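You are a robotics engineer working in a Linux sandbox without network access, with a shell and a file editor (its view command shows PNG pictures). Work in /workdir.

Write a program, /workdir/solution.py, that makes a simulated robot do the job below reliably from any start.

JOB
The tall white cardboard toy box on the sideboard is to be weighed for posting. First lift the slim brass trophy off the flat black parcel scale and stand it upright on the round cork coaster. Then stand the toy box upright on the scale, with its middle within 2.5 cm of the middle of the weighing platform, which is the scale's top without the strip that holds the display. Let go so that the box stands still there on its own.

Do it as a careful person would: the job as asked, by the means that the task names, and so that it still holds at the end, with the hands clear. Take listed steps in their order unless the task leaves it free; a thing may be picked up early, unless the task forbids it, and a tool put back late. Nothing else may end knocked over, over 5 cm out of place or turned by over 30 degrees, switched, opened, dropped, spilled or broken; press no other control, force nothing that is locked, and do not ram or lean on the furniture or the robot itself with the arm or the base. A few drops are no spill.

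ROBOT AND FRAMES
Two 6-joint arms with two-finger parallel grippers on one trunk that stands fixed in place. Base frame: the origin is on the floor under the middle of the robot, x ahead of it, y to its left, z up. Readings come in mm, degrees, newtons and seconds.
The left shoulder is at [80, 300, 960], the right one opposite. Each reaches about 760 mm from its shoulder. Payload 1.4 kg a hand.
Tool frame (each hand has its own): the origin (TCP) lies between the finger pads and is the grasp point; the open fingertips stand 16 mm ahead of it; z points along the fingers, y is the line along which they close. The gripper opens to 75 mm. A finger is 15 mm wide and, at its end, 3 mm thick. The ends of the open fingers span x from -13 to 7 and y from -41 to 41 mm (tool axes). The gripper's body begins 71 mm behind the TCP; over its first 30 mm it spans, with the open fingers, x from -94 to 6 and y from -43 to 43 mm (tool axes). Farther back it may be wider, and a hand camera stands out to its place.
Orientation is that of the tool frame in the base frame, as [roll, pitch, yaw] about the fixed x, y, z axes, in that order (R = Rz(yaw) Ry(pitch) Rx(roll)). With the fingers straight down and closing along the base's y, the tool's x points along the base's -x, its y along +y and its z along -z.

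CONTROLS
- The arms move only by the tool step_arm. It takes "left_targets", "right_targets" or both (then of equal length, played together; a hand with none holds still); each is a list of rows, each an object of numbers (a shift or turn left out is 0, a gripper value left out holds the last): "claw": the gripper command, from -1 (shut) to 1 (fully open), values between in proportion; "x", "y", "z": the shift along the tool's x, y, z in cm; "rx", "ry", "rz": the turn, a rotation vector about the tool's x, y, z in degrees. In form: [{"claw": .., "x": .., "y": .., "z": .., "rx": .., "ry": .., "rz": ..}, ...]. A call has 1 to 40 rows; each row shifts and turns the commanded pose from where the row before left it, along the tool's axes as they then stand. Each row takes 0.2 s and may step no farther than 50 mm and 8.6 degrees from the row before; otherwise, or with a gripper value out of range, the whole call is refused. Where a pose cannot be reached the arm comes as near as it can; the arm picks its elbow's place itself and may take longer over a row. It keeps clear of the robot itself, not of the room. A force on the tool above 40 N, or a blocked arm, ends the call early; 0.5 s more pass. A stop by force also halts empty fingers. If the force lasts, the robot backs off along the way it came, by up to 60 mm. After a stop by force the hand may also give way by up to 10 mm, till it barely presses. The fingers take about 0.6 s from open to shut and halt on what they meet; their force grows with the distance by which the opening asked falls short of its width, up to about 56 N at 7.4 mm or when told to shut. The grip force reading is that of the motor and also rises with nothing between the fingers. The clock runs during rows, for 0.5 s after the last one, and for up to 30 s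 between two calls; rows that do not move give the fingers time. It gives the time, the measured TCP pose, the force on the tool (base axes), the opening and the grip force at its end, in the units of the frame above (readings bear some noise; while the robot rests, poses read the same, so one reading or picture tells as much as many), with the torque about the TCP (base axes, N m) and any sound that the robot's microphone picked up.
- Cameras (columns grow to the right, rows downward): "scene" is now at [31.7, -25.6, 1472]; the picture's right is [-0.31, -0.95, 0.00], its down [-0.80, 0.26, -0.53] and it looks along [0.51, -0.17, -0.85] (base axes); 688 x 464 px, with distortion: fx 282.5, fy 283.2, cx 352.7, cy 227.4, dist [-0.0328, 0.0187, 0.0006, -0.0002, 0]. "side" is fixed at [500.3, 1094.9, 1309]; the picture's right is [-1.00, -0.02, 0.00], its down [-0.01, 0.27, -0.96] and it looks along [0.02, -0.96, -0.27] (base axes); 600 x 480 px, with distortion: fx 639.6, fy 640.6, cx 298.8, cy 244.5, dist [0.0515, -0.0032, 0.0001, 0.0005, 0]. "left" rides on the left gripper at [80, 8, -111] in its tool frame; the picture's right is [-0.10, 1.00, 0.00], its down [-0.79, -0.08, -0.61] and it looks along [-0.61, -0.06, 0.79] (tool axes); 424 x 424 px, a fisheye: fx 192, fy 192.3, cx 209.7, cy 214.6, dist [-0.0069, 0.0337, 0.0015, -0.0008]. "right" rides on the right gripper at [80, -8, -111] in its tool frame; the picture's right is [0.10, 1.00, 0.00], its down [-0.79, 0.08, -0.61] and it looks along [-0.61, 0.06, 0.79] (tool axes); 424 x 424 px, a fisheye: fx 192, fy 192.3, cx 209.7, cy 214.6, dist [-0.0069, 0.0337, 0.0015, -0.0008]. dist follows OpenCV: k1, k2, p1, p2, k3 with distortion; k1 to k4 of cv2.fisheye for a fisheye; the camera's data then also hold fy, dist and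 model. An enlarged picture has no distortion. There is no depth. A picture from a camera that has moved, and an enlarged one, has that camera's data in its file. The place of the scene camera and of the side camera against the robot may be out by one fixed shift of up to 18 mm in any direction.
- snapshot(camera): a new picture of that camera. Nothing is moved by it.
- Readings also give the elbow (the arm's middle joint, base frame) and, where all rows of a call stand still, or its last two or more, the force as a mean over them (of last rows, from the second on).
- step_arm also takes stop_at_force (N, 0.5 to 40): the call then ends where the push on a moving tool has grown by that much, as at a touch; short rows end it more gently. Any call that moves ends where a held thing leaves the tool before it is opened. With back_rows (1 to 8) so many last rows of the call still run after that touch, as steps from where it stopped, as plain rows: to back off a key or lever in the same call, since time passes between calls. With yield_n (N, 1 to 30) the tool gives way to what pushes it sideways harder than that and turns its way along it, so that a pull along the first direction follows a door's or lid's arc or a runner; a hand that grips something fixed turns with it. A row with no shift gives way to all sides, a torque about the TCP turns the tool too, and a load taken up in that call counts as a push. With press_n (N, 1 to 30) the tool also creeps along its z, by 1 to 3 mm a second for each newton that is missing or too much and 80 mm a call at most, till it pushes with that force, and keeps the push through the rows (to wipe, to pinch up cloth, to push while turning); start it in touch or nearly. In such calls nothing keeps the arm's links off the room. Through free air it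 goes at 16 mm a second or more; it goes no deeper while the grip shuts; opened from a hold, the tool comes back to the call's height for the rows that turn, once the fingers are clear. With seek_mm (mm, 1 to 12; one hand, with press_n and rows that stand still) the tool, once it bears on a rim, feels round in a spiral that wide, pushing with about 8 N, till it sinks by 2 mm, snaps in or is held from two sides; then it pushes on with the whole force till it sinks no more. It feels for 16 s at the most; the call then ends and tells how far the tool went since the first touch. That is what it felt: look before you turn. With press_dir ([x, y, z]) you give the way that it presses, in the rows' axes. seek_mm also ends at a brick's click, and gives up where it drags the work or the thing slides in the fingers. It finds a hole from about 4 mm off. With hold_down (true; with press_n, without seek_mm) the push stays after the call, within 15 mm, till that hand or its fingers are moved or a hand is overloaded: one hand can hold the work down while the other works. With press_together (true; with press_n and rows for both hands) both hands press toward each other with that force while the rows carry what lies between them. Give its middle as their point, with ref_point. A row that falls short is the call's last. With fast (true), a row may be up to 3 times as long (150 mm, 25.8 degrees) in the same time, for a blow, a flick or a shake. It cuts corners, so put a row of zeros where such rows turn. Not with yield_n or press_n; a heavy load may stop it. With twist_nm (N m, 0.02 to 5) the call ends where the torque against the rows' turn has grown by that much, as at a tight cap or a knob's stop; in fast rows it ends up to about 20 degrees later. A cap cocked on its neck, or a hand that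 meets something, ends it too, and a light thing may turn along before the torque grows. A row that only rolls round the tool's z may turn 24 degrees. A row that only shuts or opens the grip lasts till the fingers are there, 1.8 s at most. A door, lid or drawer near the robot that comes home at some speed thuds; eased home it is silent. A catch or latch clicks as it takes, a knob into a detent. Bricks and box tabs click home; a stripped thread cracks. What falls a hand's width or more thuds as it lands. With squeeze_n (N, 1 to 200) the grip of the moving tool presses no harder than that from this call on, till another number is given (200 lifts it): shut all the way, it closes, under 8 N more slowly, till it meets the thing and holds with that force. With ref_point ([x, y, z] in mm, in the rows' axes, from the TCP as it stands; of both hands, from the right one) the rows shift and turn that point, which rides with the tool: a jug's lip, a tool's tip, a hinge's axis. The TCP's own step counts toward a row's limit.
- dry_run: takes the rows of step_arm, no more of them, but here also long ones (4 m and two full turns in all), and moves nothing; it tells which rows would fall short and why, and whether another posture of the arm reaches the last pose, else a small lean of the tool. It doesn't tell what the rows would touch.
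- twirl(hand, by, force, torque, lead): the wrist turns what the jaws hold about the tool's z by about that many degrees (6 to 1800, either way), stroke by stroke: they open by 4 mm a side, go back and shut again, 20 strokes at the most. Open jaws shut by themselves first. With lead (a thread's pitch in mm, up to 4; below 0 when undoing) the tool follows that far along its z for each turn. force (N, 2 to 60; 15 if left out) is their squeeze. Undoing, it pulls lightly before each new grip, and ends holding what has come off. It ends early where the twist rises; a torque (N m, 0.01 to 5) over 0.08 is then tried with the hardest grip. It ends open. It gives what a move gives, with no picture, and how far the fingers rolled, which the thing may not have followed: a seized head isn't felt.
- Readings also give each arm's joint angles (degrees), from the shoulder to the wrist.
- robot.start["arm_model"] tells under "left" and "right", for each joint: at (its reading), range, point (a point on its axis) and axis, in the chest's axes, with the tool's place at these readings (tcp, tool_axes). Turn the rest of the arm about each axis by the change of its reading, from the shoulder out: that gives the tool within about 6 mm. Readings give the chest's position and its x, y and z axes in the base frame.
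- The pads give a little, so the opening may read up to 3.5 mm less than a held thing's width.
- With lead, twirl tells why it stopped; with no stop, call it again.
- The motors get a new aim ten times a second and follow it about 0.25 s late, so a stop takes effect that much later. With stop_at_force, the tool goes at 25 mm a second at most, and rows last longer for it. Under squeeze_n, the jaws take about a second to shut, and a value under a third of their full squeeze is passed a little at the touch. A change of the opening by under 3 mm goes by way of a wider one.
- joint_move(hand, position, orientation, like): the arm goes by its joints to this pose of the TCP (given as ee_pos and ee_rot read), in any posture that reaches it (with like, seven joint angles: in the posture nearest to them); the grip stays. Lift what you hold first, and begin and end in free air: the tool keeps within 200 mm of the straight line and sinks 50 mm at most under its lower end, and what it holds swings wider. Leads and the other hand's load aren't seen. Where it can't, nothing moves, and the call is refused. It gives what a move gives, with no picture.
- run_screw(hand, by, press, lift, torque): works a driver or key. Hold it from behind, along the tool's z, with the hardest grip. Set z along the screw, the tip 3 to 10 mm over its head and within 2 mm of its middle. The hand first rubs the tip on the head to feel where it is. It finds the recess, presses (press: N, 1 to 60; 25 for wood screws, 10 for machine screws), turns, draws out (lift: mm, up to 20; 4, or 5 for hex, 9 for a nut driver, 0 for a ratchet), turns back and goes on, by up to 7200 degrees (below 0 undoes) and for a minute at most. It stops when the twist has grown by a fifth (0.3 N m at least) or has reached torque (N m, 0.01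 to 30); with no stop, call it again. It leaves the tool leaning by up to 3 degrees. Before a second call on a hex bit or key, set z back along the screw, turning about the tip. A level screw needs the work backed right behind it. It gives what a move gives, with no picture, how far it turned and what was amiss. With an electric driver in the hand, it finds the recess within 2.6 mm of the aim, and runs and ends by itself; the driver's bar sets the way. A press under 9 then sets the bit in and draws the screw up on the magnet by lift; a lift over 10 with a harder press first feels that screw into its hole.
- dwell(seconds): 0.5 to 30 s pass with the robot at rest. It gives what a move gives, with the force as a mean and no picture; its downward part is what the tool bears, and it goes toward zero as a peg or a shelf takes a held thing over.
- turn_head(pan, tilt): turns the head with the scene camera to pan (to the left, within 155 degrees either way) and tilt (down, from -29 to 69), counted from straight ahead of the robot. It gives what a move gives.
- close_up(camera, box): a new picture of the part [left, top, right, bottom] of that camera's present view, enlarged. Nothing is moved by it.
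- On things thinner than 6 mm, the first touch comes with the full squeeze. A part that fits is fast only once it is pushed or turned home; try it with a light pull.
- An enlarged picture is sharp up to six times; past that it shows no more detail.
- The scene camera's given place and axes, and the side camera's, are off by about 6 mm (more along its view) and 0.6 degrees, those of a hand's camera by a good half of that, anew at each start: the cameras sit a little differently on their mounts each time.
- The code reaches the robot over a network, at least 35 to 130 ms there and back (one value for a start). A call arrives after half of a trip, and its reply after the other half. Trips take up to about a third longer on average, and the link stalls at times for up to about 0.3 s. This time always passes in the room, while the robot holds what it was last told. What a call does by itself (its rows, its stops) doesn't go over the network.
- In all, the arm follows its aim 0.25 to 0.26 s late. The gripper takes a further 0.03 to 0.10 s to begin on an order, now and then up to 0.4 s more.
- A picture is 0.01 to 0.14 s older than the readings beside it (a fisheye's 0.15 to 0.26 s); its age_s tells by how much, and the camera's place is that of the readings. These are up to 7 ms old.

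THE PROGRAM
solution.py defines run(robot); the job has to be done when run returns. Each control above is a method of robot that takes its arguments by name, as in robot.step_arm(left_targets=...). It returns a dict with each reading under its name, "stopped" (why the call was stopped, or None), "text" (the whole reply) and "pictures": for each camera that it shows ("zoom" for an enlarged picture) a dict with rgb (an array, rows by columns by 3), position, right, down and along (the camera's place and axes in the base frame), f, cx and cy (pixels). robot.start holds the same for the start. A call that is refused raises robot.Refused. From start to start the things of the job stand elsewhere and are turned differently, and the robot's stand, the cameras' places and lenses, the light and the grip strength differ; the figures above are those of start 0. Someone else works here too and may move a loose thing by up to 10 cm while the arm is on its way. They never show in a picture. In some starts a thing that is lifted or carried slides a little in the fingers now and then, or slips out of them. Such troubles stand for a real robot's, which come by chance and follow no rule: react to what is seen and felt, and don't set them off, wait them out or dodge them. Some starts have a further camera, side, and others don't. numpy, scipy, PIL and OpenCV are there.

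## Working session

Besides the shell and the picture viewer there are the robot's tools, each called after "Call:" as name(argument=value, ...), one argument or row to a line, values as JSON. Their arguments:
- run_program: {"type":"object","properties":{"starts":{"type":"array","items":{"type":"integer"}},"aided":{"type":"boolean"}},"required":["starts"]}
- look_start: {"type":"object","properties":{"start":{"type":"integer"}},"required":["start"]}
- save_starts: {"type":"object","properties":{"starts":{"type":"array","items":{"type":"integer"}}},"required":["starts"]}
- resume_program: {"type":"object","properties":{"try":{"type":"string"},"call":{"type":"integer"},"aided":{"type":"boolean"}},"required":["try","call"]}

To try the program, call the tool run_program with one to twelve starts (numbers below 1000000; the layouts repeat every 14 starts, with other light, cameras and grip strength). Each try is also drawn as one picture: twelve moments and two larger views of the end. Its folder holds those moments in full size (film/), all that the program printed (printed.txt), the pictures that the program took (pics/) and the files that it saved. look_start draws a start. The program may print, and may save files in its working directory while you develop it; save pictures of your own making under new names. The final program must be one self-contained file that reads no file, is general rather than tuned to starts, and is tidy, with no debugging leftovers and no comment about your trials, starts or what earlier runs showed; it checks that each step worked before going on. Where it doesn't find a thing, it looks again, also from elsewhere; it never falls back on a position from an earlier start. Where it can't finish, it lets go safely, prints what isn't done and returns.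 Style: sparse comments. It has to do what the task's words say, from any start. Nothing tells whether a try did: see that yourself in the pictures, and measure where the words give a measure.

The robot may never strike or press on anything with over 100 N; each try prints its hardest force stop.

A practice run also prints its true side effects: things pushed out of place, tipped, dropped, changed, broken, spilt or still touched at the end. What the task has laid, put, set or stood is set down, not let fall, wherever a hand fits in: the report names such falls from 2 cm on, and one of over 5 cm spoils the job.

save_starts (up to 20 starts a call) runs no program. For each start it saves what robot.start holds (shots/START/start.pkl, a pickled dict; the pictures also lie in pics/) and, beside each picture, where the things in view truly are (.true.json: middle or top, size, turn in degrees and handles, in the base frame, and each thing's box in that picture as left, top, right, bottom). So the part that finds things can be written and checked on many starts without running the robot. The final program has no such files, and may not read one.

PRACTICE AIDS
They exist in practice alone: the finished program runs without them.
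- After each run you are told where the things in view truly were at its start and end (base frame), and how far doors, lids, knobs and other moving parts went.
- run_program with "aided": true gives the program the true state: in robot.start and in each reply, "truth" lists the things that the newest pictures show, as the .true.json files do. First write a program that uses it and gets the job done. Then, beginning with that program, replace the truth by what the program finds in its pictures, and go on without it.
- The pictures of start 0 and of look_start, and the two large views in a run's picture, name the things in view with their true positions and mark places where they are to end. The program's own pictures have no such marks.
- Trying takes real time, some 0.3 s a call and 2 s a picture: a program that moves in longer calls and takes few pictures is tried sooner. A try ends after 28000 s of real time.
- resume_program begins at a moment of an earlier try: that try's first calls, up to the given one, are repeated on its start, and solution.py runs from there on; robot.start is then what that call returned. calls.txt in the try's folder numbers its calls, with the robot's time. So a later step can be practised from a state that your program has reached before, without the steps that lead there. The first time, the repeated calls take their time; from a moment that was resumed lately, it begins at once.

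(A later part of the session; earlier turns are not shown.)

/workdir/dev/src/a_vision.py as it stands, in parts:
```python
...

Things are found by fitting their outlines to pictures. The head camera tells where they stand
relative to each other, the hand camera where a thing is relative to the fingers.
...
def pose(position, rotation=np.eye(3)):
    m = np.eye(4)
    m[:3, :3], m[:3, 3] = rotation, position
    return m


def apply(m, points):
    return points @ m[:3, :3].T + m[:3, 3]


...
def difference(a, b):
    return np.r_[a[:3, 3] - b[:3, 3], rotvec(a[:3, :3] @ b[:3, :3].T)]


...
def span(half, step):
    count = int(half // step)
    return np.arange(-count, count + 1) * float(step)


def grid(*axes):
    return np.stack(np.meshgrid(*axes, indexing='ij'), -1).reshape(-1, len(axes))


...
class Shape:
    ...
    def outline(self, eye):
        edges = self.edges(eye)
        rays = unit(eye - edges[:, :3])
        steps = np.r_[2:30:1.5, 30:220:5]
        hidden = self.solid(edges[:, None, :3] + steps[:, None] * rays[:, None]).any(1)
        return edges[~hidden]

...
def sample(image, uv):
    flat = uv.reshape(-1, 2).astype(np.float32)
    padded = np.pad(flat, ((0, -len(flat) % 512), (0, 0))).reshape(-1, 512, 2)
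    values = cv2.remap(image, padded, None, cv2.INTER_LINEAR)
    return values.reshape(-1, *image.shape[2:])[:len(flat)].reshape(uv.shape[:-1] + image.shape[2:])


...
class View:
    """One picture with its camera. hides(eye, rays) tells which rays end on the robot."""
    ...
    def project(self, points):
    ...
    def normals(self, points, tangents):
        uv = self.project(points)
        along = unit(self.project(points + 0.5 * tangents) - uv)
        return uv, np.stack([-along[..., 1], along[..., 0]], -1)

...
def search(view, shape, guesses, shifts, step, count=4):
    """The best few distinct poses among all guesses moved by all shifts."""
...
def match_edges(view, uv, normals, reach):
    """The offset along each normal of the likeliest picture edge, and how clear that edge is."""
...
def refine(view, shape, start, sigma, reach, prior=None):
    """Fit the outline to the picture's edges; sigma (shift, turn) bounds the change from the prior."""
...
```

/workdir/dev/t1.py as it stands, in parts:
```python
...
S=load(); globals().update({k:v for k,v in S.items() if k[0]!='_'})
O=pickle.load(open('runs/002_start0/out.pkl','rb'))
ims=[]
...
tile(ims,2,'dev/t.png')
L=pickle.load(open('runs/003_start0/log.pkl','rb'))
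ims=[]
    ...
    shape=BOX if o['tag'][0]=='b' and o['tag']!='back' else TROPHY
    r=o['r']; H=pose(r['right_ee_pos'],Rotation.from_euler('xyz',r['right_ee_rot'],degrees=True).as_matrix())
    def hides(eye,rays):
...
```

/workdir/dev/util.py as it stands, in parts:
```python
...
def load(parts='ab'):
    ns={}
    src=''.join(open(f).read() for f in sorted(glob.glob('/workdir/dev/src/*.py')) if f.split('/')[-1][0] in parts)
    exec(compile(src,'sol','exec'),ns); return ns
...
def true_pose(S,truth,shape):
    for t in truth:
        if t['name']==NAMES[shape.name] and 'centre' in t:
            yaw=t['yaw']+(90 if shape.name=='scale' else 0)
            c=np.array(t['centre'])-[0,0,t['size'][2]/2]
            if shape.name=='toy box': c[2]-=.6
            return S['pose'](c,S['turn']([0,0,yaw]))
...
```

View /workdir/dev/t.png

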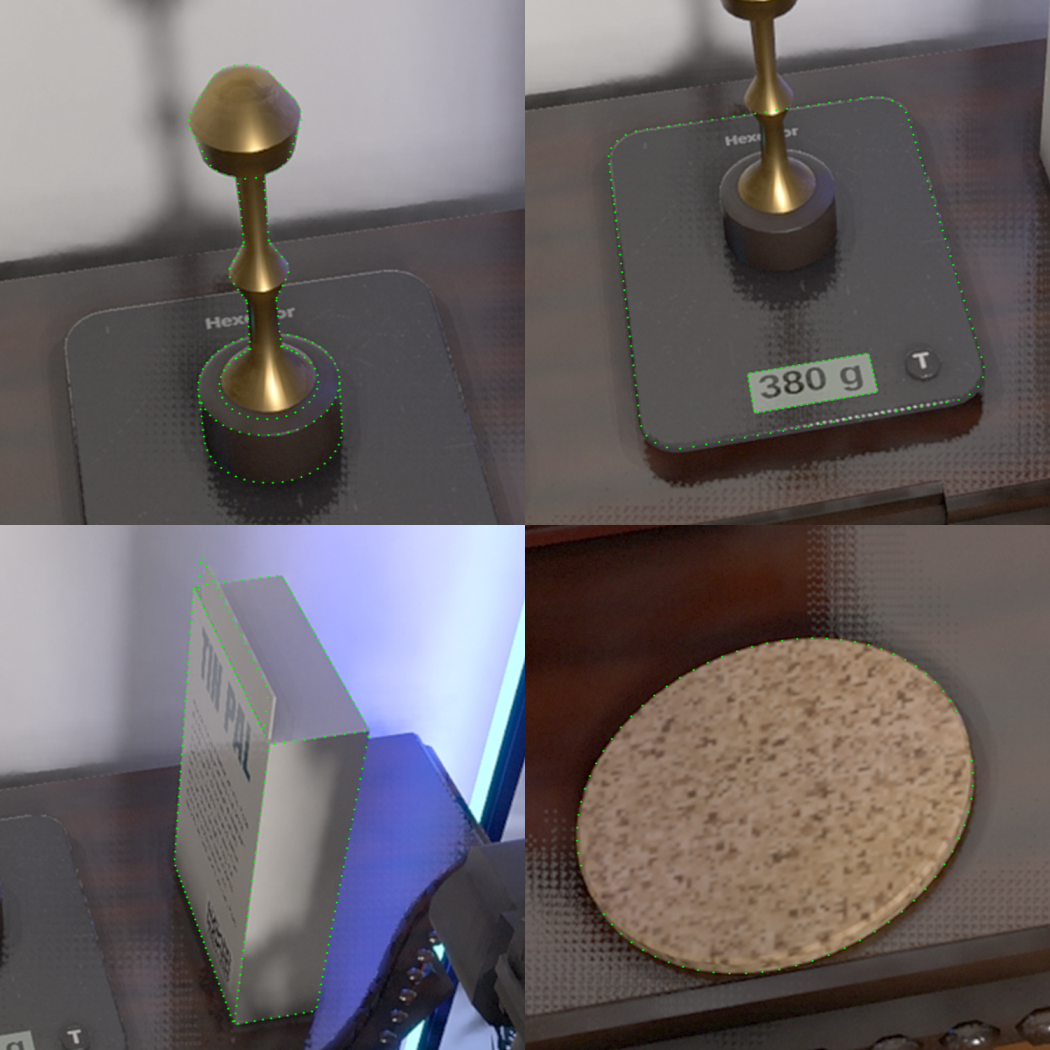

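View /workdir/dev/t2.png

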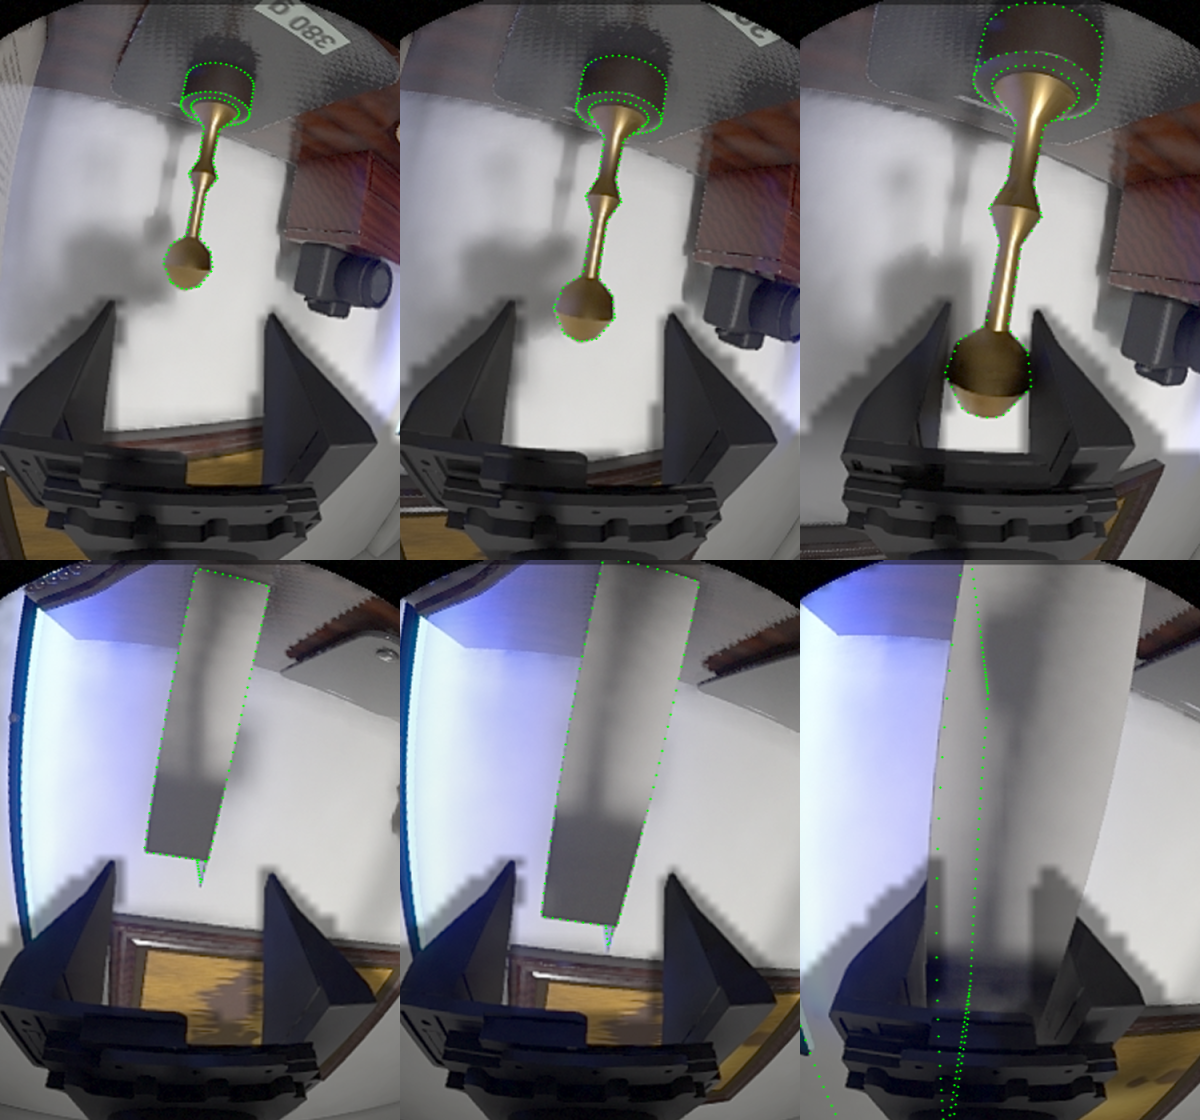

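```bash
cd /workdir; cat > dev/t2.py <<'E'
from util import *
S=load(); globals().update({k:v for k,v in S.items() if k[0]!='_'})
O=pickle.load(open('runs/002_start0/out.pkl','rb'))
L=pickle.load(open('runs/003_start0/log.pkl','rb'))
items=[]
def add(v,tp,sig):
    c=search(v,TROPHY,[tp],grid(span(30,5),span(30,5),span(25,5)),5)
    s=refine(v,TROPHY,c[0],sig,6,tp); items.append([v,s.pose,tp,sig]); print(s.support)
tp=true_pose(S,O[0]['truth'],TROPHY)
add(View(O[1]['pictures']['zoom']),tp,[30,30,10,.5,.5,1]); add(View(O[2]['pictures']['zoom']),tp,[30,30,10,.5,.5,1]); add(View(O[5]['pictures']['zoom']),tp,[30,10,30,.5,.5,1])
for o in L:
    tp=true_pose(S,o['sz']['truth'],TROPHY)
    if o['tag'] in('pre2','at','back'): add(View(o['hand']['pictures']['right']),tp,[30,30,30,5,5,1])
    if o['tag'] in('back',): add(View(o['dz']['pictures']['zoom']),tp,[30,10,30,.5,.5,1]);add(View(o['sz']['pictures']['zoom']),tp,[30,30,10,.5,.5,1])
def score(shape,items):
    t=0
    for v,m,_,_ in items:
        e=shape.outline(apply(np.linalg.inv(m),v.eye))
        uv,n=v.normals(apply(m,e[:,:3]),e[:,3:]@m[:3,:3].T); f=sample(v.free,uv)>.9
        off,cl=match_edges(v,uv[f],n[f],4); t+=np.mean(cl/(1+(off/1.)**2))
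    return t/len(items)
TROPHY.levels=np.array([0,30,33,49,80,95,109,148,157,173,189,194.]);TROPHY.radii=np.array([30,30,21,6.5,6,12,5,5,16,21,12,0.])
import types
for it in range(4):
    for x in items: x[1]=refine(x[0],TROPHY,x[1],x[3],3,x[2]).pose
    for k in range(1,11):
        for arr,ds in ((TROPHY.levels,(-2,-1,-.5,0,.5,1,2)),(TROPHY.radii,(-1,-.5,0,.5,1))):
            if arr is TROPHY.radii and k==1: continue
            b=arr[k];sc=[]
            for d in ds: arr[k]=b+d; sc.append(score(TROPHY,items)-1e-3*abs(d))
            arr[k]=b+ds[int(np.argmax(sc))]
    print(score(TROPHY,items),TROPHY.levels,TROPHY.radii)
for x in items: print(difference(x[1],x[2])[:5])
o=L[0]; im=o['hand']['pictures']['right']['rgb']
r=o['r']; H=pose(r['right_ee_pos'],Rotation.from_euler('xyz',r['right_ee_rot'],degrees=True).as_matrix())
v=View(o['hand']['pictures']['right'])
k=4;big=cv2.resize((255*(im[:,:,::-1]/255)**.5).astype(np.uint8),None,fx=k,fy=k,interpolation=cv2.INTER_CUBIC)
for s in(1,-1):
    for (x,z) in [(7,16),(-13,16),(0,16),(0,0),(7,0),(7,-20),(7,-40),(6,-71),(-13,0)]:
        u=(v.project(apply(H,np.array([x,s*37.5,z])))+.5)*k
        cv2.circle(big,tuple(u.astype(int)),2,(0,255,0),-1); cv2.putText(big,f'{x},{z}',tuple(u.astype(int)+[4,4]),0,.35,(0,0,255))
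cv2.imwrite('dev/t.png',big[170*k:320*k,90*k:330*k])
E
python3 dev/t2.py
```

```text
0.7410831609551121
0.737405552313326
0.6019303312813284
0.7398904003838901
0.7203838864993198
0.7226192885885488
0.6943575096826269
0.5129686400819818
0.6874651723635052 [  0.   30.   33.   50.   80.   95.  109.  148.  157.  173.  188.5 194. ] [30.  30.  21.   6.5  5.5 12.   5.   5.  16.  21.  12.   0. ]
0.6940067205491749 [  0.   30.   33.   50.5  80.   95.  109.  148.  157.  173.  188.5 194. ] [30.  30.  21.   6.5  5.5 12.   5.   5.  16.  21.  12.   0. ]
0.6952150200390887 [  0.   30.   33.   50.5  80.   95.  109.  148.  157.  173.  188.5 194. ] [30.  30.  21.   6.5  5.5 12.   5.   5.  16.  21.  12.   0. ]
0.6952544287791013 [  0.   30.   33.   50.5  80.   95.  109.  148.  157.  173.  188.5 194. ] [30.  30.  21.   6.5  5.5 12.   5.   5.  16.  21.  12.   0. ]
[-0.5  8.5 -4.  -0.1 -0.2]
[-0.3  8.6 -3.9 -0.1 -0.1]
[-3.3  5.8 -6.5  0.1 -0.1]
[ -4.    9.5 -14.6   3.6   3.8]
[ -5.6  12.  -10.9   3.3   4.6]
[ -7.7   3.6 -13.9   3.    4.9]
[-3.9  7.3 -5.3  0.2  0. ]
[-3.1  8.1 -1.4 -0.2 -0.1]
```

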